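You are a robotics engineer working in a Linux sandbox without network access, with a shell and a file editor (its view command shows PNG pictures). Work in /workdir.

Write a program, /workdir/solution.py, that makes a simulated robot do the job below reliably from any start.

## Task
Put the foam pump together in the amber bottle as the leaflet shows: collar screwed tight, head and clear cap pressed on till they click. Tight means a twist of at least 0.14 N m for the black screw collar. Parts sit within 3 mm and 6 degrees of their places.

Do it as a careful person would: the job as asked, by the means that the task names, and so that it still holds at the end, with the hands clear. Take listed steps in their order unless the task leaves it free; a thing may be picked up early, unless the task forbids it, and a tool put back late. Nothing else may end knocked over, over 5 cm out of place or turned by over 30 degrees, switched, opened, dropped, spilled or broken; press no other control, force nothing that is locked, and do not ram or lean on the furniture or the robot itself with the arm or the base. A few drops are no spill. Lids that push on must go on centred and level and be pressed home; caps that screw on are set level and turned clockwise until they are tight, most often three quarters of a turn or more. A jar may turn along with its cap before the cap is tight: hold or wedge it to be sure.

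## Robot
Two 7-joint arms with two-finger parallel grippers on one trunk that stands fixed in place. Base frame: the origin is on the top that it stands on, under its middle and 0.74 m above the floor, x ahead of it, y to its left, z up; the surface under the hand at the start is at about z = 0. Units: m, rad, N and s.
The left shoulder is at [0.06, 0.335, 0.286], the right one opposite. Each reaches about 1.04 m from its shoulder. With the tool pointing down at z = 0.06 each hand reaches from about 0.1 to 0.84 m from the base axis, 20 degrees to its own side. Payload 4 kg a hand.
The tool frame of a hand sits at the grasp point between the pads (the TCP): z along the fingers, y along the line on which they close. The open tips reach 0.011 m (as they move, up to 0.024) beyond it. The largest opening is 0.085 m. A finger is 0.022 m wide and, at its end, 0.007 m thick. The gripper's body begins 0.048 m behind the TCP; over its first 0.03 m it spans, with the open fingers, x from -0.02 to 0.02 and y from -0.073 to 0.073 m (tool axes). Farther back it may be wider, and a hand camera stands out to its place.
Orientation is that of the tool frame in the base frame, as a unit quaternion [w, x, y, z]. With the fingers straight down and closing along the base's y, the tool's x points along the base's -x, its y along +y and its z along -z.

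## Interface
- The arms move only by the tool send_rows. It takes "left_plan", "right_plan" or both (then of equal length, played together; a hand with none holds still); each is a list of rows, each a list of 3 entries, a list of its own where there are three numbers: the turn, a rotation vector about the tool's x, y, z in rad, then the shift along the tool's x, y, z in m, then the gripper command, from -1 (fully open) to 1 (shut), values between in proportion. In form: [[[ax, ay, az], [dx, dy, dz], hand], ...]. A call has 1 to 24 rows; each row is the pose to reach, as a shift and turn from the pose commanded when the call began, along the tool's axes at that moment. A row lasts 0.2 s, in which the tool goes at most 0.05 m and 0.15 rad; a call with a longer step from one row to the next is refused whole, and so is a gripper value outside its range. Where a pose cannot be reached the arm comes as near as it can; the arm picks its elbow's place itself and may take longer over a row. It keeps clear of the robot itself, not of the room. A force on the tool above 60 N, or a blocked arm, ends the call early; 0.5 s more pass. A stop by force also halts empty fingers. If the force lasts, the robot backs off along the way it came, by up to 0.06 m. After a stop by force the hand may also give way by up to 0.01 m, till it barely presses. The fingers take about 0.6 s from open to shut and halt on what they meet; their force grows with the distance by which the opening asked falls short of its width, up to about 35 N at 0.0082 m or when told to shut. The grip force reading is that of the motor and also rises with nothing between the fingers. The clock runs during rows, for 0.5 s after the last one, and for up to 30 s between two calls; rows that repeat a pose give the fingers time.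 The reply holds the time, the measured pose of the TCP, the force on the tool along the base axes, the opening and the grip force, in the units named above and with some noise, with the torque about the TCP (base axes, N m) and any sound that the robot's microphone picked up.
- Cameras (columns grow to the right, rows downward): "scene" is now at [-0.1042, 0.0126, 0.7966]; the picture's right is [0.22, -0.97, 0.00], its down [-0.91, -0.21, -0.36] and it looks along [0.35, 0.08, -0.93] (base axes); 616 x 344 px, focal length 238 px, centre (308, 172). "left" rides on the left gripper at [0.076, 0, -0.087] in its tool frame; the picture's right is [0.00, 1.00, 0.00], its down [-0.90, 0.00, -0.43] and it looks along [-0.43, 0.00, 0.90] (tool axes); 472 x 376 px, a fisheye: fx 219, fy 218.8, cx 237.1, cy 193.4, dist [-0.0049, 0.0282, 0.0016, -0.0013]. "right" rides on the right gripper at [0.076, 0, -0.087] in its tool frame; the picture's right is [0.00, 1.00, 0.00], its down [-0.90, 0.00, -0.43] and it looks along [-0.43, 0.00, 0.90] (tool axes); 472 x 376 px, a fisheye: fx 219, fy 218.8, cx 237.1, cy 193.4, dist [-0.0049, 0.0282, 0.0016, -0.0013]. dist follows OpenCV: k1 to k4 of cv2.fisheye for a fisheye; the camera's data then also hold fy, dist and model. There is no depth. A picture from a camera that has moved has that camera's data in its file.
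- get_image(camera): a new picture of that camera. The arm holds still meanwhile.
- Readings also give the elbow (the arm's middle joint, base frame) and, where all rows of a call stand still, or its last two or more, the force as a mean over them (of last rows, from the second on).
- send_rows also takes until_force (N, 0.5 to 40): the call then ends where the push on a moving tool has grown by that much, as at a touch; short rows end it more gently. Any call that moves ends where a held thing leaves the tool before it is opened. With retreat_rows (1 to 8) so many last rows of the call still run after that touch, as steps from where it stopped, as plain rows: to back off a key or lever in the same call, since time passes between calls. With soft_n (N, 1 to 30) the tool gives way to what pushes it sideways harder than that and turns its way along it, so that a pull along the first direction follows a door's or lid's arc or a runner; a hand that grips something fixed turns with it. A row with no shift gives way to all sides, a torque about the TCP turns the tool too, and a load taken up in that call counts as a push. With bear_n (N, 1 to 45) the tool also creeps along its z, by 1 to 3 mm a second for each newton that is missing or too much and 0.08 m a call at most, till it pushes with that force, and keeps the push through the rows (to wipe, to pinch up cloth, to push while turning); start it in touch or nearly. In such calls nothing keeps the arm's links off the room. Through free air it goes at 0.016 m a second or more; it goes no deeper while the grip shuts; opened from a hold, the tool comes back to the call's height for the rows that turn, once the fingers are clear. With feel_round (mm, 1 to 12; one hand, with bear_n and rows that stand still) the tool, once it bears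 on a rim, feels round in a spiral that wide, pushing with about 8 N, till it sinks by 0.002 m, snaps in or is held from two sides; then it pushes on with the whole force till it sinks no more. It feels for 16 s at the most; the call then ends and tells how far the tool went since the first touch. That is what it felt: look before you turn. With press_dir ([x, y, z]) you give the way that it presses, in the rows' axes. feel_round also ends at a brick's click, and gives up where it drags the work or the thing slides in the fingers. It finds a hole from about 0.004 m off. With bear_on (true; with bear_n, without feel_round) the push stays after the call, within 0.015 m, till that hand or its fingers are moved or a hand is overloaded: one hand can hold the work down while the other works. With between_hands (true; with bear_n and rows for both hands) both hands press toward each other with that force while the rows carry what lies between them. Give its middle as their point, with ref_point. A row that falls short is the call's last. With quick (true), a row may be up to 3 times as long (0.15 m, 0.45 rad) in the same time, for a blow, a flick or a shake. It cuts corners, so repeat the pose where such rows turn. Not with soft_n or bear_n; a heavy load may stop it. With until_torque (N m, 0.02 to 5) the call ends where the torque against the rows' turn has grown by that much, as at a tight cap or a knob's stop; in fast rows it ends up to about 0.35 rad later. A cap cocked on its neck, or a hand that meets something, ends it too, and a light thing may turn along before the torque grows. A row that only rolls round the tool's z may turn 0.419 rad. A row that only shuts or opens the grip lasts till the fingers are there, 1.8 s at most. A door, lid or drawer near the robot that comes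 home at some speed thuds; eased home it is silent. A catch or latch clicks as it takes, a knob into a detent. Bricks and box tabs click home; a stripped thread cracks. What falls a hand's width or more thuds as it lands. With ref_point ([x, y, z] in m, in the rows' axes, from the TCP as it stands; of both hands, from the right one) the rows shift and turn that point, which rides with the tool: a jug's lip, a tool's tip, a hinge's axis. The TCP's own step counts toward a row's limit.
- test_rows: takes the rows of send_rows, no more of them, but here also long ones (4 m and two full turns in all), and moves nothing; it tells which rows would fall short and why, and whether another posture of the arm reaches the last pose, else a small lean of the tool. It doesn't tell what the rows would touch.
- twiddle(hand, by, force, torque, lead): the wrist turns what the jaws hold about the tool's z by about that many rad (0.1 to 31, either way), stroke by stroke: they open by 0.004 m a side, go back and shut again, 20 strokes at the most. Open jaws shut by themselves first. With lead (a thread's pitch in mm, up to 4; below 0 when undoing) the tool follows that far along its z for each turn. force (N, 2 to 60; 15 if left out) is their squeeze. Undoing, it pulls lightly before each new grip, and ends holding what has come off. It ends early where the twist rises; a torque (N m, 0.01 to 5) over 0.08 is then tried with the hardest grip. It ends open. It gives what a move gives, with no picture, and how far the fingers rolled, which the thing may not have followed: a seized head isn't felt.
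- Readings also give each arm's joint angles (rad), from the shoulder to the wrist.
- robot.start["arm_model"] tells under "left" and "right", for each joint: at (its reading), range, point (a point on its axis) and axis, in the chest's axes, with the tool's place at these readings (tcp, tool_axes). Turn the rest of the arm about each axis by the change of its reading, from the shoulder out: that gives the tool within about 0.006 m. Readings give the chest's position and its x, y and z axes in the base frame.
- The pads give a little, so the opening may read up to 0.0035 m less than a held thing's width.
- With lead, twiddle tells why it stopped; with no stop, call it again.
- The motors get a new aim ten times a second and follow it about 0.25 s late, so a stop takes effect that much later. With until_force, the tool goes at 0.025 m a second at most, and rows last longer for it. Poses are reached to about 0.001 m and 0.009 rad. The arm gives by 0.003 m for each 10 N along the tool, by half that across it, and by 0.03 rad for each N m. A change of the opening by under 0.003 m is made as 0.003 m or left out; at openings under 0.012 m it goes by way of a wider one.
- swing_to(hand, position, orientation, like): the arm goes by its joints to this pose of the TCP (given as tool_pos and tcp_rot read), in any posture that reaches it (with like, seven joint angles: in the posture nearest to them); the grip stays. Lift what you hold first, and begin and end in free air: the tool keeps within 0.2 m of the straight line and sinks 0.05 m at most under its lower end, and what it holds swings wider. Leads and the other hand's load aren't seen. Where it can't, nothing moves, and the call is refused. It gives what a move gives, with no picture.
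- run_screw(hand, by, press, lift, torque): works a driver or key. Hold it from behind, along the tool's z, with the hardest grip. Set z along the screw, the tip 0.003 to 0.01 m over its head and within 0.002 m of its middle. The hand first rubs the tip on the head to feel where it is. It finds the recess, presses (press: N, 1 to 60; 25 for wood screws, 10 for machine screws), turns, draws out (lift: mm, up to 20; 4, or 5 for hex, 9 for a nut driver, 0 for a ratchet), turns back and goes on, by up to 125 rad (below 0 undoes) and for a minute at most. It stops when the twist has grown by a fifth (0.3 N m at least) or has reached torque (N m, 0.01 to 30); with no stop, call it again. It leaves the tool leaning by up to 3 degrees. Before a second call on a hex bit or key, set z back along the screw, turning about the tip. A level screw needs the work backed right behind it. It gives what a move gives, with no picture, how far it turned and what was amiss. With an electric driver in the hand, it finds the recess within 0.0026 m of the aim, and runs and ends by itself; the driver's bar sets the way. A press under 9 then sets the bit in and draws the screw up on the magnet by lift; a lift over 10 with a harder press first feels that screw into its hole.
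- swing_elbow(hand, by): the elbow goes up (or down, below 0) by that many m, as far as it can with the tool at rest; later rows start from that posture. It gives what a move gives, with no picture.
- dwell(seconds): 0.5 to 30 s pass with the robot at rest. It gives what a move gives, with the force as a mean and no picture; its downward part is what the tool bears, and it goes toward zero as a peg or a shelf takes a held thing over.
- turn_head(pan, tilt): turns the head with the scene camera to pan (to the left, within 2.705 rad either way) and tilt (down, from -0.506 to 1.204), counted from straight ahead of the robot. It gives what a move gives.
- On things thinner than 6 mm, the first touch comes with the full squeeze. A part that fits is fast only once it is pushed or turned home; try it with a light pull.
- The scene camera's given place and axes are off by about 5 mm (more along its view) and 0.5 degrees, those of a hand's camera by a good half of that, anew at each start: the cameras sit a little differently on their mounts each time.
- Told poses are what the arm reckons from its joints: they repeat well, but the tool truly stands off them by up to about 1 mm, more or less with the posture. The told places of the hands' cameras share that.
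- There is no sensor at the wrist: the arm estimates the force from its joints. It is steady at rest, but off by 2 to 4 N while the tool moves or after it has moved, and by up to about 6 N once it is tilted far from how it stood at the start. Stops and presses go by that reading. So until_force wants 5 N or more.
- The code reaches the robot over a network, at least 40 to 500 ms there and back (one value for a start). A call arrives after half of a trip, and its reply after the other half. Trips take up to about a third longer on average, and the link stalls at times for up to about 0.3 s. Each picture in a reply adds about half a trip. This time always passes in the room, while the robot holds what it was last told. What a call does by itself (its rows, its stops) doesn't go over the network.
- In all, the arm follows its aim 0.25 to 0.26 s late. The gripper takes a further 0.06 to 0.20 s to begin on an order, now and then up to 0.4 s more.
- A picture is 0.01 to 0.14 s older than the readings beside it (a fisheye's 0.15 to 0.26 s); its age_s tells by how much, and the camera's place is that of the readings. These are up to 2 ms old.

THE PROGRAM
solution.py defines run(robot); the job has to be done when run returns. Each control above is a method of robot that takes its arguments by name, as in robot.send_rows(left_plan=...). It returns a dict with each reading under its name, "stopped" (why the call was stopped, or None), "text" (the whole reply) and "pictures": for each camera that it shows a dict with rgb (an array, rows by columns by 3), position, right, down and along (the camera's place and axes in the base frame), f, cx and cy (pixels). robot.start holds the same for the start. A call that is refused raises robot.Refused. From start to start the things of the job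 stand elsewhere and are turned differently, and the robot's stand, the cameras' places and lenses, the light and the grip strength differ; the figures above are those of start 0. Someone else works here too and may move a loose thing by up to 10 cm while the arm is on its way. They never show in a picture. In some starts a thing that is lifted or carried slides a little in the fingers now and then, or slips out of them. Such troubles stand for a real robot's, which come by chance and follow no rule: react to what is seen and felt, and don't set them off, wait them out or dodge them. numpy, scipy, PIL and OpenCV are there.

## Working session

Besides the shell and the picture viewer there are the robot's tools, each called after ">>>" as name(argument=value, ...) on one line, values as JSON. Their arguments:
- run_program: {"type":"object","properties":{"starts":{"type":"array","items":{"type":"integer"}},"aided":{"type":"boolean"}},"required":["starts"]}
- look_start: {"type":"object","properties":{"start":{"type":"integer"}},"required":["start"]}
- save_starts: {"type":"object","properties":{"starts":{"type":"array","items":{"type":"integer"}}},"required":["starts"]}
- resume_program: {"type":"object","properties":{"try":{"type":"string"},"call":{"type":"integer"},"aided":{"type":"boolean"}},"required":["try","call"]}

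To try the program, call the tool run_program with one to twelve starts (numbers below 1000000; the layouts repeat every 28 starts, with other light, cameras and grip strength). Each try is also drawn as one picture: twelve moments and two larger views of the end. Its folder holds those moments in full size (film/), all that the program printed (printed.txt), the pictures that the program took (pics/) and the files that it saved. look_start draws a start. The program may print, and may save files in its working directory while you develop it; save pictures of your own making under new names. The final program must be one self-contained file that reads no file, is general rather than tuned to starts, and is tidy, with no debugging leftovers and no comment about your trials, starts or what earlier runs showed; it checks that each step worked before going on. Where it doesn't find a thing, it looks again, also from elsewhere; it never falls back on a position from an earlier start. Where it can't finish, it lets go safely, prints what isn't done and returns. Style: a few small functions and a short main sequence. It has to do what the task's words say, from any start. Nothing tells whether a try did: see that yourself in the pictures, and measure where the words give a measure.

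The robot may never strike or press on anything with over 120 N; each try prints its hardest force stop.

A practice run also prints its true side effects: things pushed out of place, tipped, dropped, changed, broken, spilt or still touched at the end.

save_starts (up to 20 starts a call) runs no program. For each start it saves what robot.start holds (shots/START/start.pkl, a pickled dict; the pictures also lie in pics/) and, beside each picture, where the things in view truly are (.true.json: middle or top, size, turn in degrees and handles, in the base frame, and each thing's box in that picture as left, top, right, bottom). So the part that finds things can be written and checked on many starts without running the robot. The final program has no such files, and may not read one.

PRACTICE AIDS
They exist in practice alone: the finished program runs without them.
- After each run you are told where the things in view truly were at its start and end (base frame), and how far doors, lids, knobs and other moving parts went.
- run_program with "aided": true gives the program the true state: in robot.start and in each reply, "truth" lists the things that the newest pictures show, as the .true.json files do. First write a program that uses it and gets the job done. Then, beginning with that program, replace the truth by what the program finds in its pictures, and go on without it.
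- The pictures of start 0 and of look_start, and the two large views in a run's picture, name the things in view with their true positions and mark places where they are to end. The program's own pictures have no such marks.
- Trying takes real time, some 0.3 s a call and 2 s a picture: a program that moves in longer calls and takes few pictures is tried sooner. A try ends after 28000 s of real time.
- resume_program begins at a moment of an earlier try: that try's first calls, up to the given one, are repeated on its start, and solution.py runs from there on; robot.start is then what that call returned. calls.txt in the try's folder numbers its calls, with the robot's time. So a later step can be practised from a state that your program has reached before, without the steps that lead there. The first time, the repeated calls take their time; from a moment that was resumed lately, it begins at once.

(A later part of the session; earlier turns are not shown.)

```bash
cd /workdir && cat src/d_vision.py; cat dev/hook.py dev/resume.py dev/build.sh dev/aid.py
```

```text
# ---------------------------------------------------------------- seeing

BLURS = (3.0, 1.2, 0.0)


def blurred(image, sigma):
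    return cv2.GaussianBlur(np.float32(image), (0, 0), sigma) if sigma else np.float32(image)


def sample(image, pixels):
    return cv2.remap(image, pixels, None, cv2.INTER_LINEAR)


def edge_maps(rgb):
    """Edges as (cos, sin) of twice their direction, strong and faint ones alike, at each of the blurs."""
    smooth = blurred(rgb, 0.7)
    dx, dy = cv2.Scharr(smooth, -1, 1, 0), cv2.Scharr(smooth, -1, 0, 1)
    power = (dx * dx + dy * dy).sum(2)
    scale = cv2.dilate(power, np.ones((5, 5))) + 5 * np.median(power[power > 0])
    edges = np.dstack([(dx * dx - dy * dy).sum(2), 2 * (dx * dy).sum(2)]) / scale[..., None]
    return {blur: blurred(edges, blur) * np.float32(np.hypot(1, blur)) for blur in BLURS}


class View:
    """One picture with its camera, its colours as against the table's, its edges and how far the robot lets it see."""

    def __init__(self, picture, balls, arm=None):
        axes = Rotation.from_matrix(np.column_stack([picture[key] for key in ("right", "down", "along")])).as_matrix()
        self.arm, self.lens = arm, picture.get("dist")
        self.frame = pose(picture["position"], axes) @ (arm.camera_error if arm else np.eye(4))
        self.focal, self.centre = np.array([picture["f"], picture.get("fy", picture["f"])]), np.array([picture["cx"], picture["cy"]]) - 0.5
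        tone = np.log(np.float32(picture["rgb"]) + 12)
        self.edges, self.glitter = edge_maps(picture["rgb"]), np.clip(cv2.cornerMinEigenVal(tone.mean(2), 5) / 0.015, 0, 1)
        flat = (np.dstack(np.meshgrid(np.arange(0, tone.shape[1], 2), np.arange(0, tone.shape[0], 2))) + 0.01 - self.centre) / self.focal
        angles = np.linspace(0, 1.5, 300)
        angle = np.interp(norm(flat, axis=-1, keepdims=True), self.bent(angles), angles)
        self.rays = np.dstack([unit(flat) * np.sin(angle), np.cos(angle)])
        self.free = np.where(angle[..., 0] < 1.02, np.float32(9), 0)
        for ball in carry(inv(self.frame), balls):
            along, square = self.rays @ ball[:3], ball[:3] @ ball[:3] - ball[3] ** 2
            hit = along > np.sqrt(square) if square > 0 else along > 9
            self.free[hit] = np.minimum(self.free[hit], along[hit] - ball[3] / 2)
        red, green, blue = cv2.split(blurred(tone, 0.7))
        hues = np.dstack([red - green, blue - green, (red + green + blue) / 3])
        ground = np.stack(np.meshgrid(np.arange(0, 0.5, 0.01), np.arange(-0.5, 0.5, 0.01), [0]), -1).reshape(-1, 3)
        ground = ground[self.sees(ground, self.free)]
        tints = sample(blurred(hues, 2), self.pixels(ground)[None])[0] if len(ground) else hues[0]
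        self.hues = hues - np.median(tints[np.argsort(tints[:, 0] - tints[:, 1] - 0.05 * tints[:, 2])[:1 + len(tints) // 3]], 0)

    @property
    def eye(self):
        return self.frame[:3, 3]

    def within(self, frame):
        """This view with its camera counted from another frame."""
        self.frame = inv(frame) @ self.frame
        return self

    def bent(self, angle):
        return np.tan(np.minimum(angle, 1.5)) if self.lens is None else angle * np.polyval([*self.lens[::-1], 1], angle * angle)

    def pixels(self, points, frame=np.eye(4)):
        """Where the points of a frame, or of a stack of frames, fall in the picture."""
        local = carry(inv(self.frame) @ frame, points)
        across = np.hypot(local[..., 0], local[..., 1]) + 1e-9
        return np.float32(local[..., :2] * (self.bent(np.arctan2(across, local[..., 2])) / across)[..., None] * self.focal + self.centre)

    def depth(self, solids):
        """How far each ray runs free, at half the picture's size."""
        depth = self.free.copy()
        for frame, half in moved(inv(self.frame), solids):
            middle, size = frame[:3, 3], norm(np.where(np.isinf(half), 0, half))
            near = self.rays @ middle > np.sqrt(middle @ middle - size ** 2) if norm(middle) > size else depth > 0
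            depth[near] = np.minimum(depth[near], first_hit(np.zeros(3), self.rays[near], [(frame, half)]))
        return depth

    def sees(self, points, depth):
        column, row = np.int32(np.clip(self.pixels(points) / 2 + 1.5, 0, np.add(depth.shape[::-1], 1))).T
        return np.pad(depth, 1)[row, column] > norm(points - self.eye, axis=1) - 0.008

    def share(self, colour):
        """How much each pixel looks like a colour, from 0 to 1."""
        if colour not in COLOURS:
            return self.glitter if colour == "glitter" else np.full_like(self.glitter, 0.4)
        low, high = np.float32(COLOURS[colour]).T
        return np.exp(-np.square((self.hues - np.clip(self.hues, low, high)) / np.float32([0.02, 0.04, 0.15])).sum(2))


def edges_of(frame, half, eye, step):
    """Points along the rims and flanks of a rod or the edges of a block: place, tangent times length, inward direction."""
    spaced = [np.linspace(-1, 1, 2 * int(min(size, 1) / step) + 5)[1::2, None] for size in 2 * half]
    if np.isinf(half[1]):
        radial, local = heading(around(int(6.3 * half[0] / step) + 8)), (eye - frame[:3, 3]) @ frame[:3, :3]
        lines = [(half[0] * radial + end * half[2] * Z, 2 * np.pi * half[0] * np.cross(Z, radial)) for end in (-1, 1)]
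        swing = np.arccos(min(1, half[0] / norm(local[:2])))
        lines += [(half[0] * heading(np.arctan2(local[1], local[0]) + side * swing) + spaced[2] * half[2] * Z, 2 * half[2] * Z) for side in (-1, 1)]
    else:
        lines = [(np.roll([0, *corner], k) * half + spaced[k] * np.roll(X, k) * half, 2 * np.roll(X, k) * half)
                 for k in range(3) for corner in itertools.product((-1, 1), repeat=2)]
    points, tangents = np.vstack([line for line, _ in lines]), np.vstack([0 * line + way / len(line) for line, way in lines])
    return carry(frame, points), tangents @ frame[:3, :3].T, -points @ frame[:3, :3].T


class Match:
    """Rates poses of one thing by how well its outline meets the edges and colours of one view."""

    def __init__(self, thing, view, others, close=[]):
        """The other solids hide it roughly; close ones, which it may stand in, hide it exactly."""
        self.thing, self.view, self.others, self.close = thing, view, others, close
        self.depth = cv2.erode(view.depth(others), np.ones((3, 3)))
        share = view.share(thing.colour)
        if thing is CAP:      # it tints the table blue and makes wood look like the table
            covered = cv2.resize(np.float32(view.depth(others) < view.depth(TABLE)), share.shape[::-1])
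            share = np.maximum(share, covered * view.share("table"))
        self.shares = {blur: blurred(share, blur) for blur in BLURS}

    def against(self, ground):
        """The depths of only those rays that end on the ground."""
        bare = cv2.erode(np.uint8(self.view.depth(ground) < np.minimum(self.view.depth(self.others) + 0.001, 1.5)), np.ones((5, 5)))
        return self.depth * bare

    def outline(self, place, blur):
        """What is seen of the outline: points just inside and outside it, lengths in pixels, and where the thing's colour ends."""
        thing, eye = self.thing, carry(inv(place), self.view.eye[None])[0]
        pixel = norm(eye) / self.view.focal[0]
        step = max((2 + 1.5 * blur) * pixel, max(half[np.isfinite(half)].max() for _, half in thing.solids) / 25)
        pieces = [edges_of(frame, half, eye, step) for frame, half in [*thing.solids, *thing.holes]]
        points, tangents, inward = map(np.vstack, zip(*pieces))
        solid = np.arange(len(points)) < sum(len(piece[0]) for piece in pieces[:len(thing.solids)])
        span = norm(points - eye, axis=1)
        rays = (points - eye) / span[:, None]
        seen = first_hit(eye, rays, thing.solids + moved(inv(place), self.close)) > span - 0.0015
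        seen &= self.view.sees(carry(place, points), self.depth)
        normals = np.cross(tangents, rays) + 1e-12
        lengths = norm(normals, axis=1) / span * self.view.focal[0] * np.where(solid, 1, 0.5)
        normals = unit(normals) * (np.sign((normals * inward).sum(1)) * span * (1.5 + blur / 2) / self.view.focal[0])[:, None]
        sides = np.array([points + normals, points - normals])[:, seen]
        inner, outer = (self.coloured(eye, unit(side - eye)) for side in sides)
        return np.vstack(np.where((outer > inner)[:, None], sides[::-1], sides)), lengths[seen], inner != outer

    def coloured(self, eye, rays):
        """Which rays meet the thing where it has its colour: the gauze has pale ends."""
        span = first_hit(eye, rays, self.thing.solids)
        return (span < 8) & (norm((eye + span[:, None] * rays)[:, :2], axis=1) >= 0.98 * GAUZE.solids[0][1][0] * (self.thing is GAUZE))

    def rate(self, outline, places, blur):
        points, lengths, border = outline
        if not len(points):
            return np.zeros(len(places))
        inner, outer = np.split(self.view.pixels(points, places), 2, 1)
        dx, dy = np.moveaxis(inner - outer, -1, 0)
        cos, sin = np.moveaxis(sample(self.view.edges[blur], (inner + outer) / 2), -1, 0)
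        edge = np.clip((cos * (dx * dx - dy * dy) + 2 * sin * dx * dy) / (dx * dx + dy * dy + 1e-9), -0.3, 1)
        colour = sample(self.shares[blur], inner) - 0.5 * sample(self.shares[blur], outer) - 0.25
        edgy, tinted = {SPRING: (0, 1), GAUZE: (0.5, 1)}.get(self.thing, (1, 1 if blur else 0.2))
        return (edgy * (edge - 0.15) + tinted * colour * border) @ lengths


def climb(rate, spread, rounds=6, count=90):
    """The best-rated vector near zero, by drawing tries and narrowing in on the better ones; also what spread is left."""
    mean, shape = 0 * spread, np.diag(spread)
    for _ in range(rounds):
        draws = random.standard_normal((count // 2, len(shape))) @ shape
        draws = np.vstack([draws, -draws])
        best = draws[np.argsort(-rate(mean + draws))[:count // 9]]
        mean, shape = mean + best.mean(0), np.linalg.qr(np.vstack([0.45 * shape, 0.85 * best / np.sqrt(len(best))]), "r")
    return mean


def nudge(change, pivot=np.zeros(3)):
    """Rigid moves from shifts and turns about a point."""
    return pose(pivot + change[..., :3], Rotation.from_rotvec(change[..., 3:]).as_matrix()) @ pose(-pivot)


@dataclass
class Find:
    place: np.ndarray
    score: float              # grows with the length of outline that the pictures bear out
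    length: float             # of the outline that should be seen, in pixels
    misses: list = ()         # how far beside this place each view shows it

    @property
    def quality(self):
        return self.score / (self.length + 20)


def fit(matches, place, spread, ground=[], blurs=BLURS, rounds=6):
    """Refine a pose that may be off by the given shifts and turns; with ground, the thing tends to come to rest on it."""
    thing = matches[0].thing
    for stage, blur in enumerate(blurs):
        outlines, middle = [match.outline(place, blur) for match in matches], carry(place, thing.middle[None])[0]
        length, support = sum(outline[1].sum() for outline in outlines), nearby(ground, middle, 2 * thing.size + 0.04) * (thing in PARTS)

        def likeness(places):
            return sum(match.rate(outline, places, blur) for match, outline in zip(matches, outlines))

        def sunk(places):
            return np.maximum(0, -distance(carry(places, thing.skin), support).min(1)) if support else np.zeros(1)

        def rate(changes):
            places = nudge(changes, middle) @ place
            return likeness(places) - bool(support) * length * 30 / (1 + blur) * (changes[:, 2] + 3 * sunk(places))
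        place = nudge(climb(rate, np.multiply(spread, 0.4 ** stage), rounds), middle) @ place
    return Find(place, (likeness(place[None]) - 100 * length * np.maximum(0, sunk(place[None]) - 0.004))[0], length)


def triangulate(matches, place, doubt):
    """Shift a pose toward the lines of sight on which the views show the thing, as far as the doubt along each axis allows."""
    weight, pull, sights = np.diag(1 / np.square(doubt)), np.zeros(3), []
    for match in matches:
        find, ray = fit([match], place, [0.0015] * 3 + [0] * 3, blurs=BLURS[1:]), unit(middle_of(match.thing, place) - match.view.eye)
        across, shift = (np.eye(3) - np.outer(ray, ray)) * (find.quality > 0.1), (find.place - place)[:3, 3]
        trust = across * min(1, find.score / 40) / 0.0007 ** 2
        weight, pull, sights = weight + trust, pull + trust @ shift, sights + [(find.score, find.length, across, shift)]
    move, (scores, lengths, _, _) = np.linalg.solve(weight, pull), zip(*sights)
    return Find(pose(move) @ place, sum(scores), sum(lengths), [across @ (shift - move) for *_, across, shift in sights])


def line_up(views, find):
    """Take out each camera's own small error, so that all views show a find just where it is."""
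    for view, miss in zip(views, find.misses):
        view.within(pose(miss))


def seeds(matches, centre, radius, ground):
    """Spots over which the views agree on the thing's colour against the bare ground."""
    thing = matches[0].thing
    steps = np.arange(-radius, radius, max(thing.size / 15, 0.003))
    spots = np.stack(np.meshgrid(centre[0] + steps, centre[1] + steps, [0]), -1).reshape(-1, 3)
    votes, depths = np.zeros(len(spots)), [match.against(ground) if thing in PARTS else match.depth for match in matches]
    for height in (0.05, 0.06) if thing is CAP else (0.01, 0.02, 0.03) if thing in PARTS else [np.clip(thing.middle[2], 0, 0.05)]:
        points = spots + height * Z
        seen = [match.view.sees(points, depth) for match, depth in zip(matches, depths)]
        shares = [sample(match.shares[BLURS[1]], match.view.pixels(points).reshape(len(steps), -1, 2)).ravel() for match in matches]
        votes = np.maximum(votes, np.multiply(seen, shares).sum(0) / (np.sum(seen, 0) + 1))
    allowed = (distance(spots, ground) < 0.002) & (norm((spots - centre)[:, :2], axis=1) < radius)
    votes = allowed * blurred((votes * allowed).reshape(len(steps), -1), 0.5 * thing.size / (steps[1] - steps[0])).ravel()
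    least = 0.25 * votes.max()
    while votes.max() > least:
        spot = spots[votes.argmax()]
        votes[norm(spots - spot, axis=1) < (max(1.7 * thing.size, 0.02) if thing in PARTS else thing.size)] = 0
        yield spot


def stances(thing):
    """The ways a thing may stand or lie with its middle over the origin."""
    if thing not in PARTS:
        ways = turn(Z, around(1 if thing.name == BOTTLE.name else 24))
    else:
        rolls = [turn(Z, roll) for roll in ((-1.2, 1.2) if thing is HEAD else (0,))]
        ways = [flip @ turn(Z, yaw) for flip in (np.eye(4), turn(X, np.pi))[:1 + (thing is not CAP)] for yaw in around(8 if thing is HEAD else 1)]
        ways += [turn(Z, yaw) @ turn(Y, 0.28) for yaw in around(8) if thing in (SEAL, COLLAR, CAP)]
        ways += [turn(Z, yaw) @ lying(thing) @ roll for yaw in around(16) for roll in rolls]
        ways += [turn(Z, yaw) @ turn(Y, 1.17) for yaw in around(16) if thing is HEAD]      # propped on its spout
< truncated lines 257-272 >
... 0.004 else place


def middle_of(thing, place):
    return carry(place, thing.middle[None])[0]


def freedom(thing, shift, angle):
    """How a thing at rest may be off: parts in any way, the others only along the table."""
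    return [shift, shift, 0.4 * shift, angle, angle, angle] if thing in PARTS else [shift, shift, 0, 0, 0, angle * (thing.name != BOTTLE.name)]


def best_finds(finds, count):
    return sorted(finds, key=lambda find: -find.score)[:count]


def search(matches, centre, radius, ground, count=5, blurs=BLURS):
    """The best find of a thing on the ground within a circle."""
    thing, rough = matches[0].thing, []
    reach, coarse = max(0.3 * thing.size, 0.005), BLURS[thing in PARTS]
    for spot in itertools.islice(seeds(matches, centre, radius, ground), count):
        near = sorted(matches, key=lambda match: norm(match.view.eye - spot) - match.view.sees(spot[None] + 0.02 * Z, match.depth)[0])[:3]
        rough += [fit(near, settled(thing, pose(spot) @ stance, ground), [reach, reach, 0, 0, 0, 0.12], blurs=(coarse, blurs[-1]), rounds=3)
                  for stance in stances(thing)]
    finds = best_finds([fit(matches, settled(thing, find.place, ground), freedom(thing, 0.6 * reach, 0.1), ground, (coarse, *blurs[1:]))
                        for find in best_finds(rough, 8)], 2) or [Find(np.eye(4), 0, 0)]
    if thing is HEAD:
        finds = best_finds([fit(matches, finds[0].place @ turn(Z, roll), freedom(thing, MM, 0.05), ground, BLURS[1:], 2) for roll in around(24)], 2)
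    return best_finds([fit(matches, find.place, freedom(thing, 0.3 * reach, 0.05), ground, blurs[1:]) for find in finds], 1)[0]

# ---- dev hook: logs beliefs against the truth and keeps replayable records
import pickle, time, traceback, os, zlib
np.set_printoptions(precision=3, suppress=True, linewidth=200)
LOG, RECORDS, TRUTH, STATE = [], [], {}, dict(call=0, t=0., depth=0, bench=None)
SHORT = {t.name: k for k, t in dict(seal=SEAL, barrel=BARREL, spring=SPRING, piston=PISTON, collar=COLLAR, gauze=GAUZE, head=HEAD, cap=CAP, bottle=BOTTLE, board=BOARD, leaflet=LEAFLET).items()}
def log(*a):
    LOG.append('%4d %5.0f ' % (STATE['call'], STATE['t']) + ' ' * STATE['depth'] + ' '.join(map(str, a)))
    with open('log.txt', 'a') as f: f.write(LOG[-1] + '\n')
def mm(v): return '[' + ' '.join('%.1f' % (1000 * x) for x in np.ravel(v)) + ']'
class Spy:
    def __init__(s, robot): s.r, s.start, s.Refused = robot, robot.start, robot.Refused; s.note(robot.start)
    def note(s, rep):
        STATE['t'] = rep.get('t', STATE['t'])
        for t in rep.get('truth') or []:
            if t['name'] in NAMES and t['centre'][2] < 0.7:
                old = TRUTH.get(t['name']); TRUTH[t['name']] = t
                b = STATE['bench']; held = b and any(a.part is NAMES[t['name']] or norm(a.tool[:3, 3] - t['centre']) < .08 and a.grasp and a.holding() for a in b.arms)
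                if old and not held and norm(np.subtract(old['centre'], t['centre'])) > 0.0025: log('  TRUTH moved', SHORT[t['name']], old['centre'], '->', t['centre'], 'tilt', t['tilt'])
    def __getattr__(s, name):
        def call(**k):
            try: rep = getattr(s.r, name)(**k)
            except s.r.Refused as e: STATE['call'] += 1; log('  refused', name, str(e)[:100]); raise
            STATE['call'] += 1; s.note(rep)
            if rep.get('stopped') and 'until_force' not in k or rep.get('stopped') and 'changed by' not in rep['stopped']: log('  STOP', name, rep['stopped'][:200])
            for a in STATE['bench'].arms if STATE['bench'] and 'left_tool_pos' in rep else []:
                t = a.part and next((t for t in rep.get('truth') or [] if t['name'] == a.part.name), None)
                if t:
                    rot = Rotation.from_quat(np.roll(rep[a.side + '_tcp_rot'], -1)).as_matrix()
                    now = np.r_[(np.array(t['centre']) - rep[a.side + '_tool_pos']) @ rot]
                    if STATE.get('hold') and STATE['hold'][0] is a.grasp and norm(now - STATE['hold'][1]) > .0022:
                        log('  SLID', SHORT[a.part.name], mm(now - STATE['hold'][1]), 'up in tool', rot[2], 'tilt', t['tilt'], 'w', rep[a.side + '_grip_width'], 'in', name); STATE['hold'] = None
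                    if not STATE.get('hold') or STATE['hold'][0] is not a.grasp: STATE['hold'] = (a.grasp, now)
            if rep.get('heard'): log('  heard', rep['heard'])
            if name == 'twiddle': log('  twiddle', {a: b for a, b in rep.items() if not a.startswith(('left', 'right', 'chest', 'head', 'text', 'pictures', 'truth'))}, rep[k['hand'] + '_tool_pos'], '|', [l for l in rep['text'].split('\n') if not l.startswith(('left', 'right', 'chest', 'head', 't:'))])
            return rep
        return call
def off(thing, place):
    t = TRUTH.get(thing.name)
    if not t or place is None: return '?'
    if thing in (BOARD, LEAFLET): return mm((place[:3, 3] - t['centre'])[:2])
    mid = (place @ [0.0035 * (thing is HEAD), 0, thing.height / 2, 1])[:3]
    return mm(mid - t['centre']) + ' tilt %.0f/%d' % (np.degrees(np.arccos(np.clip(place[2, 2], -1, 1))), t['tilt'])
_view_init = View.__init__
def view_init(s, picture, balls, arm=None): _view_init(s, picture, balls, arm); s.raw = (picture, balls, arm and arm.side)
View.__init__ = view_init
PICS = {}
def packed(a):
    if isinstance(a, View): return ('view', packed(a.raw[0]), *a.raw[1:], a.frame.copy())
    if isinstance(a, dict) and 'rgb' in a:
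        PICS.setdefault(id(a), (a, len(PICS))); return ('pic', PICS[id(a)][1])
    if isinstance(a, Thing): return ('thing', a.name)
    if isinstance(a, Arm): return ('arm', a.side)
    if isinstance(a, Bench): return ('bench', snapshot(a))
    if isinstance(a, Grasp): return ('grasp', dict(vars(a), band=dict(vars(a.band))))
    if isinstance(a, list): return ('list', [packed(x) for x in a])
    return ('raw', a)
def snapshot(b):
    out = {k: v for k, v in vars(b).items() if k not in ('robot', 'arms', 'places', 'fitted', 'parking', 'clues')}
    out.update(room=list(b.room), places={k.name: v for k, v in b.places.items()}, fitted={k.name: v for k, v in b.fitted.items()}, parking={a.side: q for a, q in b.parking.items()},
        arms=[dict({k: v for k, v in vars(a).items() if k not in ('robot', 'chain', 'reply', 'clues')}, part=a.part and a.part.name, grasp=a.grasp and dict(vars(a.grasp), band=vars(a.grasp.band)), low=a.chain.low.copy(), high=a.chain.high.copy()) for a in b.arms])
    return out
FINDS = []
_convincing = convincing
def convincing(thing, find):
    if not FINDS or FINDS[-1] is not find: FINDS.append(find)
    return _convincing(thing, find)
def traced(name, after=None, keep=False, before=None):
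    fn = globals()[name]
    def wrapper(*a, **k):
        if isinstance(a[0], Bench): STATE['bench'] = a[0]
        names = ' '.join(SHORT[x.name] if isinstance(x, Thing) else x.side if isinstance(x, Arm) else '' for x in a).strip()
        if keep: RECORDS.append(dict(fn=name, call=STATE['call'], args=[packed(x) for x in (a if isinstance(a[0], Bench) else (STATE['bench'], *a))], kw=k, truth=dict(TRUTH)))
        if not after: log(name, names, before(*a) if before else '')
        STATE['depth'] += 1; t0 = time.process_time(); n = len(FINDS); res = 'RAISED'
        try: res = fn(*a, **k); return res
        except Trouble as e:
            if not getattr(e, 'logged', 0): log('TROUBLE', e); e.logged = 1
            raise
        finally:
            STATE['depth'] -= 1
            if after: log(name, names, '->', bool(res) if name == 'spot' else '', ' '.join('q%.2f/%d' % (f.quality, f.length) for f in FINDS[n:]), after(*a), 'cpu %.1f' % (time.process_time() - t0))
    globals()[name] = wrapper
def grasp_text(b, part, arm, g, q):
    T = b.places[part] @ g.tool
    return 'w%.1f ' % (1000 * g.band.width) + 'g%.1f tilt%4.0f vert%3.0f h%3.0f op%2.0f' % (g.cost, np.degrees(np.arctan2(-g.tool[2, 0], -g.tool[2, 2])), np.degrees(np.arccos(min(1, -T[2, 2]))), 1000 * (g.tool @ [0, 0, tip_reach(g.band.width) - .01, 1])[2], 1000 * (g.opening - g.band.width) / 2)
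for _n in ('survey', 'locate', 'set_down', 'put', 'inspect', 'screw_tight', 'slide_bottle', 'twist_collar', 'press_home', 'recover', 'withdraw'): traced(_n)
traced('add', keep=True)
traced('watchers', lambda b, a: 'parked' if b.parked(b.other(a)) else '')
traced('pick', before=grasp_text)
traced('scan_room', lambda b: ' '.join(off(t, b.places.get(t)) for t in (BOTTLE, BOARD)))
traced('refit', lambda b, t, *a: off(t, b.places[t]) + ' yaw %.1f' % np.degrees(np.arctan2(*b.places[t][1::-1, 0])), True)
traced('spot', lambda b, t, *a: off(t, FINDS[-1].place), True)
traced('confirm', lambda b, t, *a: off(t, b.places.get(t)), True)
traced('straighten', lambda b, v: off(BOARD, b.places[BOARD]) + ' ' + ' '.join('%s %d %s' % (a.side, sum(x.arm is a for x in v), np.degrees(Rotation.from_matrix(a.camera_error[:3, :3]).as_rotvec()).round(2)) for a in b.arms), True)
traced('check_hold', lambda b, arm, *a: off(arm.part, arm.tool @ inv(arm.grasp.tool)), True)
def fitted_text(b, t, *a):
    f = FOUND[-1]; return 'q%.2f/%d ' % (f.quality, f.length) + off(t, f.place) + ' true %s' % (TRUTH.get(t.name) or {}).get('centre')
FOUND = []
_spot_fitted = spot_fitted
def spot_fitted(*a): FOUND.append(_spot_fitted(*a)); return FOUND[-1]
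traced('spot_fitted', fitted_text, True)
_move = Arm.move
def move(s, target, step=0.02, touch=None, **k):
    ok = _move(s, target, step, touch, **k)
    if touch or not ok or s.opening == 0 and s.force[2] > 3: log('  move', s.side, 'touch', touch, ok, 'at', mm(s.tool[:3, 3]), 'short', mm(s.tool[:3, 3] - target[:3, 3]), 'F', s.force, 'w', mm(s.width))
    return ok
Arm.move = move
_grip = Arm.grip
def grip(s, opening): _grip(s, opening); log('  grip', s.side, mm(opening), '->', mm(s.width), 'gf', s.reply[s.side + '_grasp_force'], 'F', s.force)
Arm.grip = grip
def logged_swing(self, q, halvings=3):
    q0 = self.q
    try: ok = _swing(self, q, halvings)
    except Trouble:
        log('STOPPED swing', self.side, q0, q, self.chain.forward(np.array([q0, q]))[0][:, :3, 3]); raise
    if halvings == 3 and not ok: log('  swing astray', self.side, q0, q, 'got', self.q)
    return ok
Arm.swing = logged_swing
_run = run
def run(robot):
    try: _run(Spy(robot))
    except Exception: log(traceback.format_exc()); print(traceback.format_exc()[-700:])
    log('END cpu %.0f' % time.process_time())
    print('calls', STATE['call'], 't', STATE['t'], 'cpu %.0f' % time.process_time())
    pics = [dict(p, rgb=cv2.imencode('.png', np.asarray(p['rgb']))[1]) for p, _ in PICS.values()]
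    pickle.dump(dict(records=RECORDS, pics=pics, start={k: v for k, v in robot.start.items() if k != 'pictures'}), open('records.pkl', 'wb'))

# ---- dev: go on from an 'add' record of one of the runs listed in dev/resume.txt
_fresh = run
def run(robot):
    import pickle
    if robot.start.get("t", 9) < 1: return _fresh(robot)
    best = (9, None, None)
    for name in open('/workdir/dev/resume.txt').read().split():
        d = pickle.load(open(f'/workdir/runs/{name}/records.pkl', 'rb'))
        for rec in d['records']:
            if rec['fn'] == 'add':
                miss = max(np.abs(a['q'] - robot.start[a['side'] + '_joint angles']).max() for a in rec['args'][0][1]['arms'])
                if miss < best[0]: best = (miss, rec, d['start'])
    miss, rec, start = best
    robot.start.update({k: start[k] for k in ('arm_model', 'chest position')})
    b, snap = Bench(robot), rec['args'][0][1]
    for k, v in snap.items():
        if k not in ('places', 'fitted', 'parking', 'arms'): setattr(b, k, v)
    b.places = {NAMES[k]: v for k, v in snap['places'].items()}; b.fitted = {NAMES[k]: v for k, v in snap['fitted'].items()}
    b.parking = {a: snap['parking'][a.side] for a in b.arms}
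    for a, d in zip(b.arms, snap['arms']):
        d = dict(d); a.chain.low, a.chain.high = d.pop('low'), d.pop('high'); vars(a).update(d); a.part = a.grasp = None
    STATE['call'] = rec['call']; TRUTH.update(rec['truth']); STATE['bench'] = b; log('RESUMED miss', miss)
    missing = PARTS[PARTS.index(NAMES[rec['args'][1][1]]):]
    if 'EXPERIMENT' in globals(): return EXPERIMENT(b, robot)
    try:
        while missing:
            add(b, missing[0]); del missing[0]
    except Trouble as trouble: print(trouble)
    withdraw(b)
    print('missing', [p.name for p in missing])
#!/bin/bash
# usage: dev/build.sh [extra files appended]
cd /workdir && cat src/[a-z]_*.py "$@" > solution.py

# ---- dev aids
NAMES = {t.name: t for t in PARTS + [BOTTLE, BOARD, LEAFLET]}
def true_pose(t, head=None):
    thing = NAMES[t['name']]; c = np.array(t['centre']); yaw = np.radians(t['yaw']); tilt = np.radians(t['tilt'])
    if thing in (BOARD, LEAFLET, BOTTLE): return pose(c * [1, 1, 0]) @ turn(Z, yaw)
    if t['tilt'] < 3: F = turn(Z, yaw)
    elif t['tilt'] > 170: F = turn(Z, yaw + np.pi / 2 * (thing is HEAD)) @ turn(X, np.pi)
    elif thing is HEAD:
        h = yaw - np.pi / 2 if head is None else head
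        F = turn(Z, h) @ turn(Y, tilt) @ turn(Z, np.sign(np.sin(yaw - h)) * np.radians(66))
    else: F = turn(Z, 0. if head is None else head) @ turn(Y, tilt)
    return pose(c) @ F @ pose(-thing.height / 2 * Z - 0.0035 * X * (thing is HEAD))
def true_room(bench, board):
    B = abs(board[1, 0]) < 0.9
    bench.furnish(turn(Z, np.pi / 4) @ pose([0.126, -0.211, 0]) if B else pose([0.336, 0.2, 0]))
def true_bench(robot, truth, heads={}):
    bench = Bench(robot)
    for t in truth:
        if t['centre'][2] < 0.5 and t['name'] in NAMES: bench.places[NAMES[t['name']]] = true_pose(t, heads.get(t['name']))
    if BOARD not in bench.places:
        s, g = bench.places[SEAL], bench.places[SPRING]
        bench.places[BOARD] = pose((s @ [0.105, 0.04, 0, 1])[:3] * [1, 1, 0], s[:3, :3])
    for part in (SEAL, SPRING, GAUZE):
        bench.places.setdefault(part, bench.places[BOARD] @ pose(MM * np.array(STATIONS[part])))
    true_room(bench, bench.places[BOARD])
    for arm in bench.arms: bench.choose_parking(arm)
    return bench
def said(rep):
    extra = {k: v for k, v in rep.items() if not k.startswith(('left', 'right', 'chest', 'head', 'text', 'pictures', 'truth', 'stopped')) and k != 't'}
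    lines = [l for l in rep['text'].split('\n') if not l.startswith(('left', 'right', 'chest', 'head', 't:', 'stopped'))]
    if extra or lines: print('   TEXT:', ' | '.join(lines), extra)
_swing = Arm.swing
def logged_swing(self, q, halvings=3):
    q0 = self.q
    try: ok = _swing(self, q, halvings)
    except Trouble:
        tl = self.chain.forward(np.array([q0, q]))[0]
        print('STOPPED swing', self.side, np.round(q0, 2), np.round(q, 2), np.round(tl[:, :3, 3], 3)); raise
    if halvings == 3 and (not ok or VERBOSE): print('swing', ok, self.side, np.round(q0, 2).tolist(), np.round(q, 2).tolist(), 'got', np.round(self.q, 2).tolist(), np.round(self.tool[:3, 3], 3), self.reply['t'])
    return ok
Arm.swing = logged_swing
VERBOSE = False
```

```bash
cd /workdir && ls runs | tail -25 && cat dev/show.sh dev/subs.py && grep -n "pick seal" -A14 runs/067_50/log.txt | cut -c1-200 | head -50
```

```text
064_start42
064_start43
064_start44
064_start45
064_start46
064_start48
064_start49
065_start42
066_start37
067_start47
067_start50
067_start51
067_start52
067_start53
067_start54
067_start55
067_start56
067_start59
067_start60
067_start61
067_start63
068_start47
069_start61
070_start47
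071_start61
#!/bin/bash
# dev/show.sh run from to : compact log
awk -v a=${2:-0} -v b=${3:-9999} '$1>=a && $1<=b' /workdir/runs/$1/log.txt | grep -v "refit\| let_go\| locate \| inspect " | sed -E 's/ cpu [0-9.]+//; s/-> None//; s/^ *([0-9]+) +[0-9]+ /\1/; s/ +/ /g; s/F \[[^]]* ([-0-9.]+) ?\]/Fz \1/' | cut -c1-${4:-150}
def sub(f, a, b):
    f='/workdir/'+f; s=open(f).read(); assert s.count(a)==1,(f,a,s.count(a)); open(f,'w').write(s.replace(a,b))
def between(f, a, b, new):
    f='/workdir/'+f; s=open(f).read(); i=s.index(a); j=s.index(b,i) if b else len(s); open(f,'w').write(s[:i]+new+s[j:])grep: runs/067_50/log.txt: No such file or directory
```

```bash
cd /workdir && grep -l "slipped" runs/*/log.txt | while read f; do echo == $f; grep -B3 -A6 "TROUBLE it slipped" $f | grep -E "STOP|TRUTH|TROUBLE|swing" | cut -c1-260 | head -8; done
```

```text
== runs/058_start19/log.txt
 382  1062   TROUBLE it slipped out of the fingers
 383  1062      refused swing_to it found no way there; nothing moved
 384  1067      TRUTH moved cap [0.195, 0.15, 0.234] -> [0.278, -0.113, 0.313] tilt 50
 385  1072      TRUTH moved cap [0.278, -0.113, 0.313] -> [0.403, -0.486, 0.316] tilt 67
== runs/059_start30/log.txt
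  81   288     SLID barrel [171.9 541.7 378.4] up in tool [-0.722 -0.662 -0.199] tilt 81 w 0.0251 in swing_to
  82   290     SLID barrel [-130.9 -442.9 -243.5] up in tool [-1.  0.  0.] tilt 81 w 0.0251 in swing_to
  86   308   TROUBLE it slipped out of the fingers
 534  1694   TROUBLE it slipped out of the fingers
== runs/061_start29/log.txt
 111   337     STOP send_rows stopped in row 5 (right hand): the held thing left the tool; the commanded pose is now the measured one
 111   337   TROUBLE it slipped out of the fingers
== runs/062_start28/log.txt
 287   880     SLID head [-1.1 186.2 185.3] up in tool [ 0.     0.428 -0.904] tilt 63 w 0.0164 in swing_to
 287   880   STOPPED swing left [ 1.267  0.785 -0.763  1.878 -1.655 -0.855 -1.796] [ 0.892  0.733 -0.611  2.05  -1.083 -1.027 -0.145] [[ 0.06  -0.226  0.103]
 287   880   TROUBLE it slipped out of the fingers
 288   882      TRUTH moved head [0.459, -0.34, 0.015] -> [0.467, -0.349, 0.012] tilt 68
== runs/064_start45/log.txt
  89   269   STOPPED swing left [ 1.117  1.04  -1.052  1.51   1.065  1.417  1.614] [ 1.238  0.706 -0.992  1.386  0.484  1.452  1.535] [[ 0.096 -0.163  0.086]
  89   269   TROUBLE it slipped out of the fingers
  90   277      TRUTH moved barrel [-0.238, -0.058, -0.602] -> [-0.196, -0.288, -0.728] tilt 81
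== runs/064_start49/log.txt
  80   263   STOPPED swing left [ 0.829  0.374 -0.304  1.389 -0.019  0.695  0.997] [ 0.223 -1.036 -1.559  2.252  0.485  1.213 -2.243] [[ 0.353 -0.253  0.389]
  80   263   TROUBLE it slipped out of the fingers
  81   270      TRUTH moved barrel [0.386, -0.141, 0.071] -> [0.348, -0.093, 0.012] tilt 81
== runs/067_start51/log.txt
  77   258     STOP send_rows stopped in row 12 (right hand): the held thing left the tool; the commanded pose is now the measured one
  77   258   TROUBLE it slipped out of the fingers
 280   822     SLID gauze [3.7 3.9 96.2] up in tool [ 0.006  0.006 -1.   ] tilt 0 w 0.0064 in swing_to
 280   822   STOPPED swing left [ 1.637  0.607  0.271  1.78  -0.215  0.785  0.045] [ 0.834 -0.12   0.013  2.272  0.002  0.99  -0.037] [[ 0.112 -0.123  0.097]
 280   822   TROUBLE it slipped out of the fingers
== runs/067_start56/log.txt
 246   822   STOPPED swing left [ 1.733  0.621  0.412  1.784 -0.328  0.803  0.675] [ 0.956 -0.2    0.014  2.331  0.003  1.01   0.889] [[ 0.111 -0.124  0.098]
 246   822   TROUBLE it slipped out of the fingers
== runs/067_start60/log.txt
  86   262     SLID barrel [-36.2 30.3 151.7] up in tool [ 0.037 -0.298 -0.954] tilt 81 w 0.0255 in swing_to
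  86   262   STOPPED swing right [ 0.23   0.689  0.716  1.913 -0.513  0.66  -0.639] [ 0.059  0.227  0.556  1.776 -0.766  0.938 -0.39 ] [[ 0.482 -0.478  0.076]
  86   262   TROUBLE it slipped out of the fingers
  87   264      TRUTH moved barrel [0.542, -0.338, 0.012] -> [0.562, -0.32, 0.012] tilt 81
```

```bash
cd /workdir && grep -n "pick seal" -A16 runs/067_start50/log.txt | cut -c1-200 | head -60; for r in 064_start45:89 067_start56:246 067_start60:86 064_start49:80; do d=${r%:*}; n=${r#*:}; echo $d; sed -n "$((n-3)),$((n+2))p" runs/$d/calls.txt | cut -c1-250; done
```

```text
20:  35   153  pick seal right w10.0 g4.5 tilt  -0 vert  0 h 17 op 5
21-  36   160     grip right [20.0] -> [20.4] gf 0.0 F [-1.   1.   1.2]
22-  38   168   confirm seal ->  q0.55/299 [-1.7 0.8 -0.5] tilt 0/0 cpu 0.0
23-  40   172     move right touch 6.0 False at [110.4 1.2 79.9] short [0.2 -0.0 37.2] F [-2.4  1.1  2.6] w [20.4]
24-  42   175     grip right [8.3] -> [9.2] gf 0.7 F [1.4 1.5 3.3]
25-  43   176     grip right [20.0] -> [20.0] gf 0.1 F [0.8 2.3 2.9]
26-  44   177   TROUBLE the fingers did not get hold of it
27-  44   177  recover seal 
28-  44   177   locate bottle 
29-  54   200    refit board ->  q0.35/1783 [-0.9 -0.7] yaw -90.2 cpu 0.2
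30-  55   200    refit leaflet ->  q0.51/725 [0.2 -1.6] yaw -94.9 cpu 0.1
31-  55   200    spot bottle -> True q0.33/851 [-0.2 -0.7 -0.5] tilt 0/0 cpu 0.5
32-  55   200  locate seal 
33-  59   216   refit board ->  q0.46/2226 [0.5 -1.1] yaw -90.2 cpu 0.3
34-  60   216   refit leaflet ->  q0.40/454 [2.9 -3.0] yaw -95.2 cpu 0.1
35-  60   216   spot seal -> True q0.57/576 [0.8 -0.2 -0.5] tilt 0/0 cpu 3.1
36:  60   216  pick seal right w10.0 g4.5 tilt  -0 vert  0 h 17 op 5
37-  61   221     grip right [20.0] -> [20.0] gf 0.1 F [ 0.1  1.6 -1.2]
38-  66   247   confirm seal ->  q0.54/281 [-1.5 1.6 -0.5] tilt 0/0 cpu 0.0
39-  68   253     move right touch 6.0 False at [111.2 2.4 50.6] short [0.8 0.4 7.9] F [-0.1  1.5  2.9] w [20.0]
40-  70   255     grip right [8.3] -> [10.0] gf 6.7 F [ 0.9  2.1 -0.5]
41-  71   257  put right 
42-  77   281   watchers right ->    cpu 1.2
43-  79   281   check_hold right ->  q0.31/468 [0.2 0.7 -0.3] tilt 0/1 cpu 0.3
44-  79   281   confirm bottle ->  q0.31/786 [-0.2 0.8 -0.5] tilt 0/0 cpu 0.1
45-  81   285     move right touch 6.0 False at [148.6 105.7 137.6] short [0.4 -0.5 2.2] F [-0.9  1.6  2.4] w [10.0]
46-  82   287     grip right [13.5] -> [13.6] gf 0.0 F [-1.1  2.   1.4]
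47-  83   289     move right touch 30 True at [148.3 105.6 122.4] short [-0.3 -0.1 -0.1] F [-1.5  2.   0.6] w [13.6]
48-  84   290     grip right [20.0] -> [19.6] gf 0.0 F [-1.5  2.1  0.6]
49-  85   292  inspect seal 
50-  91   319   confirm bottle ->  q0.43/1482 [-1.1 0.2 -0.5] tilt 0/0 cpu 0.1
51-  91   319   spot_fitted seal ->   q0.60/688 [-1.0 0.3 -0.2] tilt 0/0 true [0.148, 0.12, 0.112] cpu 0.1
52-  91   319 add barrel 
064_start45
86 263.2 s send_rows
87 264.4 s send_rows
88 266.1 s send_rows
89 268.8 s swing_to
90 277.3 s swing_to
91 277.4 s get_image
067_start56
243 817.4 s send_rows
244 819.2 s send_rows
245 821.6 s swing_to
246 828.6 s swing_to
247 828.7 s get_image
248 842.5 s swing_to
067_start60
83 257.4 s send_rows
84 258.4 s send_rows
85 260.2 s send_rows
86 262.1 s swing_to
87 264.2 s swing_to
88 266.0 s swing_to
064_start49
77 256.6 s send_rows
78 259.5 s send_rows
79 261.7 s swing_to
80 263.2 s swing_to
81 269.7 s swing_to
82 269.7 s get_image
```

```bash
cd /workdir && n=$(grep -n "add cap" runs/067_start60/log.txt | head -1 | cut -d: -f1); tail -n +$n runs/067_start60/log.txt | grep -v refit | cut -c1-190 | head -50; grep -h "pick cap" -A6 runs/06[47]_*/log.txt | grep -E "pick cap|grip .*43.3" | cut -c1-120
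```

```text
 351  1060 add cap 
 351  1060  locate cap 
 359  1084   spot cap -> True q0.29/532 [-0.6 0.2 -0.5] tilt 0/0 cpu 1.5
 359  1084  pick cap right w46.3 g0.4 tilt -15 vert 15 h 48 op 9
 360  1089     grip right [64.3] -> [64.0] gf 0.0 F [0.5 0.2 0.4]
 363  1092   confirm cap ->  q0.42/203 [-0.2 -0.1 -0.5] tilt 0/0 cpu 0.1
 365  1097     move right touch 6.0 True at [354.9 -380.9 67.7] short [-0.3 0.8 -0.4] F [ 0.3  0.6 -0.2] w [64.0]
 366  1098     grip right [43.3] -> [45.5] gf 7.0 F [0.2 0.9 0.4]
 367  1100  put right 
 368  1107   watchers right ->   parked cpu 1.1
 369  1107   check_hold right ->  q0.28/327 [0.1 1.0 -0.5] tilt 0/0 cpu 0.2
 369  1107   confirm bottle ->  q0.31/285 [0.1 -0.8 -0.5] tilt 0/0 cpu 0.1
 371  1115     TRUTH moved bottle [0.176, -0.233, 0.057] -> [0.172, -0.216, 0.062] tilt 17
 371  1115     TRUTH moved piston [0.176, -0.232, 0.134] -> [0.166, -0.193, 0.135] tilt 18
 371  1115     TRUTH moved collar [0.176, -0.233, 0.119] -> [0.167, -0.198, 0.122] tilt 17
 371  1115     TRUTH moved head [0.176, -0.229, 0.161] -> [0.163, -0.182, 0.16] tilt 18
 371  1115     SLID cap [-14.4 -0.3 -21.0] up in tool [ 0.259  0.002 -0.966] tilt 70 w 0.0458 in send_rows
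 371  1115     move right touch 6.0 True at [174.6 -228.3 187.9] short [0.1 0.7 0.2] F [1.1 0.5 1.3] w [45.8]
 372  1116     TRUTH moved bottle [0.172, -0.216, 0.062] -> [0.176, -0.228, 0.058] tilt 5
 372  1116     TRUTH moved piston [0.166, -0.193, 0.135] -> [0.177, -0.221, 0.136] tilt 6
 372  1116     TRUTH moved collar [0.167, -0.198, 0.122] -> [0.176, -0.223, 0.121] tilt 5
 372  1116     TRUTH moved head [0.163, -0.182, 0.16] -> [0.176, -0.215, 0.162] tilt 6
 372  1116     TRUTH moved cap [0.171, -0.215, 0.172] -> [0.215, -0.299, 0.033] tilt 90
 372  1116     heard thud
 372  1116     grip right [64.3] -> [64.4] gf 0.0 F [ 1.2  0.6 -0.2]
 373  1118     TRUTH moved bottle [0.176, -0.228, 0.058] -> [0.176, -0.233, 0.057] tilt 0
 373  1118     TRUTH moved piston [0.177, -0.221, 0.136] -> [0.176, -0.233, 0.134] tilt 0
 373  1118     TRUTH moved collar [0.176, -0.223, 0.121] -> [0.176, -0.233, 0.119] tilt 0
 373  1118     TRUTH moved head [0.176, -0.215, 0.162] -> [0.175, -0.229, 0.161] tilt 0
 373  1118     TRUTH moved cap [0.215, -0.299, 0.033] -> [0.217, -0.295, 0.032] tilt 91
 373  1118  inspect cap 
 378  1129   confirm bottle ->  q0.12/1268 [0.2 0.6 -0.5] tilt 0/0 cpu 0.2
 378  1129   spot_fitted cap ->   q-0.01/581 [-39.6 69.0 131.6] tilt 36/91 true [0.217, -0.295, 0.032] cpu 0.6
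 385  1144   confirm bottle ->  q0.13/2519 [-0.1 1.2 -0.5] tilt 0/0 cpu 0.3
 385  1144   spot_fitted cap ->   q-0.03/1134 [-43.8 59.2 119.1] tilt 11/91 true [0.217, -0.295, 0.032] cpu 1.2
 385  1144  recover cap 
 385  1144   locate bottle 
 392  1161    spot bottle -> True q0.17/2008 [0.8 1.2 -0.5] tilt 0/0 cpu 1.0
 392  1161   inspect cap 
 397  1173    confirm bottle ->  q0.13/1243 [0.5 1.0 -0.5] tilt 0/0 cpu 0.1
 397  1173    spot_fitted cap ->   q0.00/579 [-38.3 60.4 122.0] tilt 10/91 true [0.217, -0.295, 0.032] cpu 0.6
 403  1194    confirm bottle ->  q0.17/2484 [0.8 1.0 -0.5] tilt 0/0 cpu 0.3
 403  1194    spot_fitted cap ->   q0.03/647 [-37.4 60.3 90.0] tilt 11/91 true [0.217, -0.295, 0.032] cpu 1.1
 403  1194  locate cap 
 408  1202   spot cap -> True q0.17/309 [-0.1 -2.2 0.1] tilt 90/91 cpu 1.1
 408  1202  pick cap right w46.3 g1.5 tilt 105 vert 21 h 30 op 9
 409  1206     grip right [64.3] -> [64.4] gf 0.1 F [0.4 1.6 0.1]
 413  1218   confirm cap ->  q0.18/312 [-0.1 0.7 0.1] tilt 90/91 cpu 0.1
 415  1222     move right touch 6.0 True at [218.5 -291.2 44.9] short [0.3 -0.1 0.1] F [0.1 2.  1. ] w [64.4]
 416  1224     grip right [43.3] -> [46.5] gf 7.3 F [0.1 2.  1. ]
 804  2283  pick cap left w46.3 g0.2 tilt -15 vert 15 h 24 op 9
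 810  2297     grip left [43.3] -> [45.1] gf 10.9 F [-1.1  1.1  1.1]
 384  1049  pick cap right w46.3 g0.2 tilt  -0 vert  0 h 50 op 9
 395  1077     grip right [43.3] -> [46.1] gf 10.7 F [ 0.7 -0.2 -0.3]
 324  1022  pick cap right w46.3 g0.3 tilt  -0 vert  0 h 50 op 9
 330  1038     grip right [43.3] -> [45.4] gf 11.7 F [-0.2 -1.9  0.8]
 327   933  pick cap left w46.3 g0.3 tilt  -0 vert  0 h 50 op 9
 336   956     grip left [43.3] -> [45.6] gf 15.3 F [1.3 2.5 0.4]
 821  2538  pick cap left w46.3 g0.2 tilt -15 vert 15 h 24 op 9
 828  2558     grip left [43.3] -> [46.0] gf 11.5 F [-1.6 -0.4 -0.6]
 360   886  pick cap right w46.3 g0.1 tilt  -0 vert 15 h 22 op 9
 366   898     grip right [43.3] -> [45.6] gf 8.1 F [3.  2.1 2. ]
 344   936  pick cap left w46.3 g0.2 tilt  -0 vert  0 h 50 op 9
 354   968     grip left [43.3] -> [46.0] gf 14.3 F [ 1.3 -0.7  3.4]
 865  1902  pick cap left w46.3 g0.2 tilt  -0 vert  0 h 50 op 9
 871  1914     grip left [43.3] -> [46.1] gf 15.0 F [-3.6  3.1 -0.4]
 351  1000  pick cap left w46.3 g0.2 tilt  -0 vert  0 h 50 op 9
 360  1020     grip left [43.3] -> [45.9] gf 11.6 F [-0.4 -0.5  0.7]
 375  1086  pick cap left w46.3 g0.2 tilt -15 vert 30 h 18 op 9
 382  1103     grip left [43.3] -> [45.6] gf 8.3 F [ 1.5 -1.1  2.2]
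 412  1154  pick cap left w46.3 g0.2 tilt  -0 vert  0 h 50 op 9
 421  1188     grip left [43.3] -> [46.0] gf 12.0 F [-0.3 -0.1 -0.4]
 306   823  pick cap left w46.3 g0.1 tilt  -0 vert  0 h 24 op 9
 315   861     grip left [43.3] -> [46.0] gf 7.3 F [ 2.  -0.6 -0.5]
 411  1268  pick cap left w46.3 g0.2 tilt  -0 vert  0 h 48 op 9
 421  1300     grip left [43.3] -> [45.5] gf 14.3 F [0.7 0.3 0.9]
 328   971  pick cap left w46.3 g0.1 tilt  -0 vert  0 h 26 op 9
 337   992     grip left [43.3] -> [45.6] gf 4.4 F [ 1.3 -0.4  1.8]
 387  1132  pick cap left w46.3 g0.2 tilt  -0 vert  0 h 50 op 9
 395  1152     grip left [43.3] -> [45.9] gf 8.3 F [-0.7  0.2  4.9]
 355  1050  pick cap left w46.3 g0.2 tilt  -0 vert  0 h 50 op 9
 364  1082     grip left [43.3] -> [46.0] gf 10.8 F [-1.7 -0.9 -0.9]
 359  1084  pick cap right w46.3 g0.4 tilt -15 vert 15 h 48 op 9
 366  1098     grip right [43.3] -> [45.5] gf 7.0 F [0.2 0.9 0.4]
 408  1202  pick cap right w46.3 g1.5 tilt 105 vert 21 h 30 op 9
 416  1224     grip right [43.3] -> [46.5] gf 7.3 F [0.1 2.  1. ]
 616  1409  pick cap left w46.3 g0.2 tilt -15 vert 15 h 24 op 9
 623  1423     grip left [43.3] -> [46.0] gf 5.3 F [ 0.8 -1.3  0.7]
 441  1276  pick cap left w46.3 g0.1 tilt  -0 vert 18 h 22 op 9
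 447  1292     grip left [43.3] -> [45.4] gf 10.5 F [-2.  -1.8  0.6]
```

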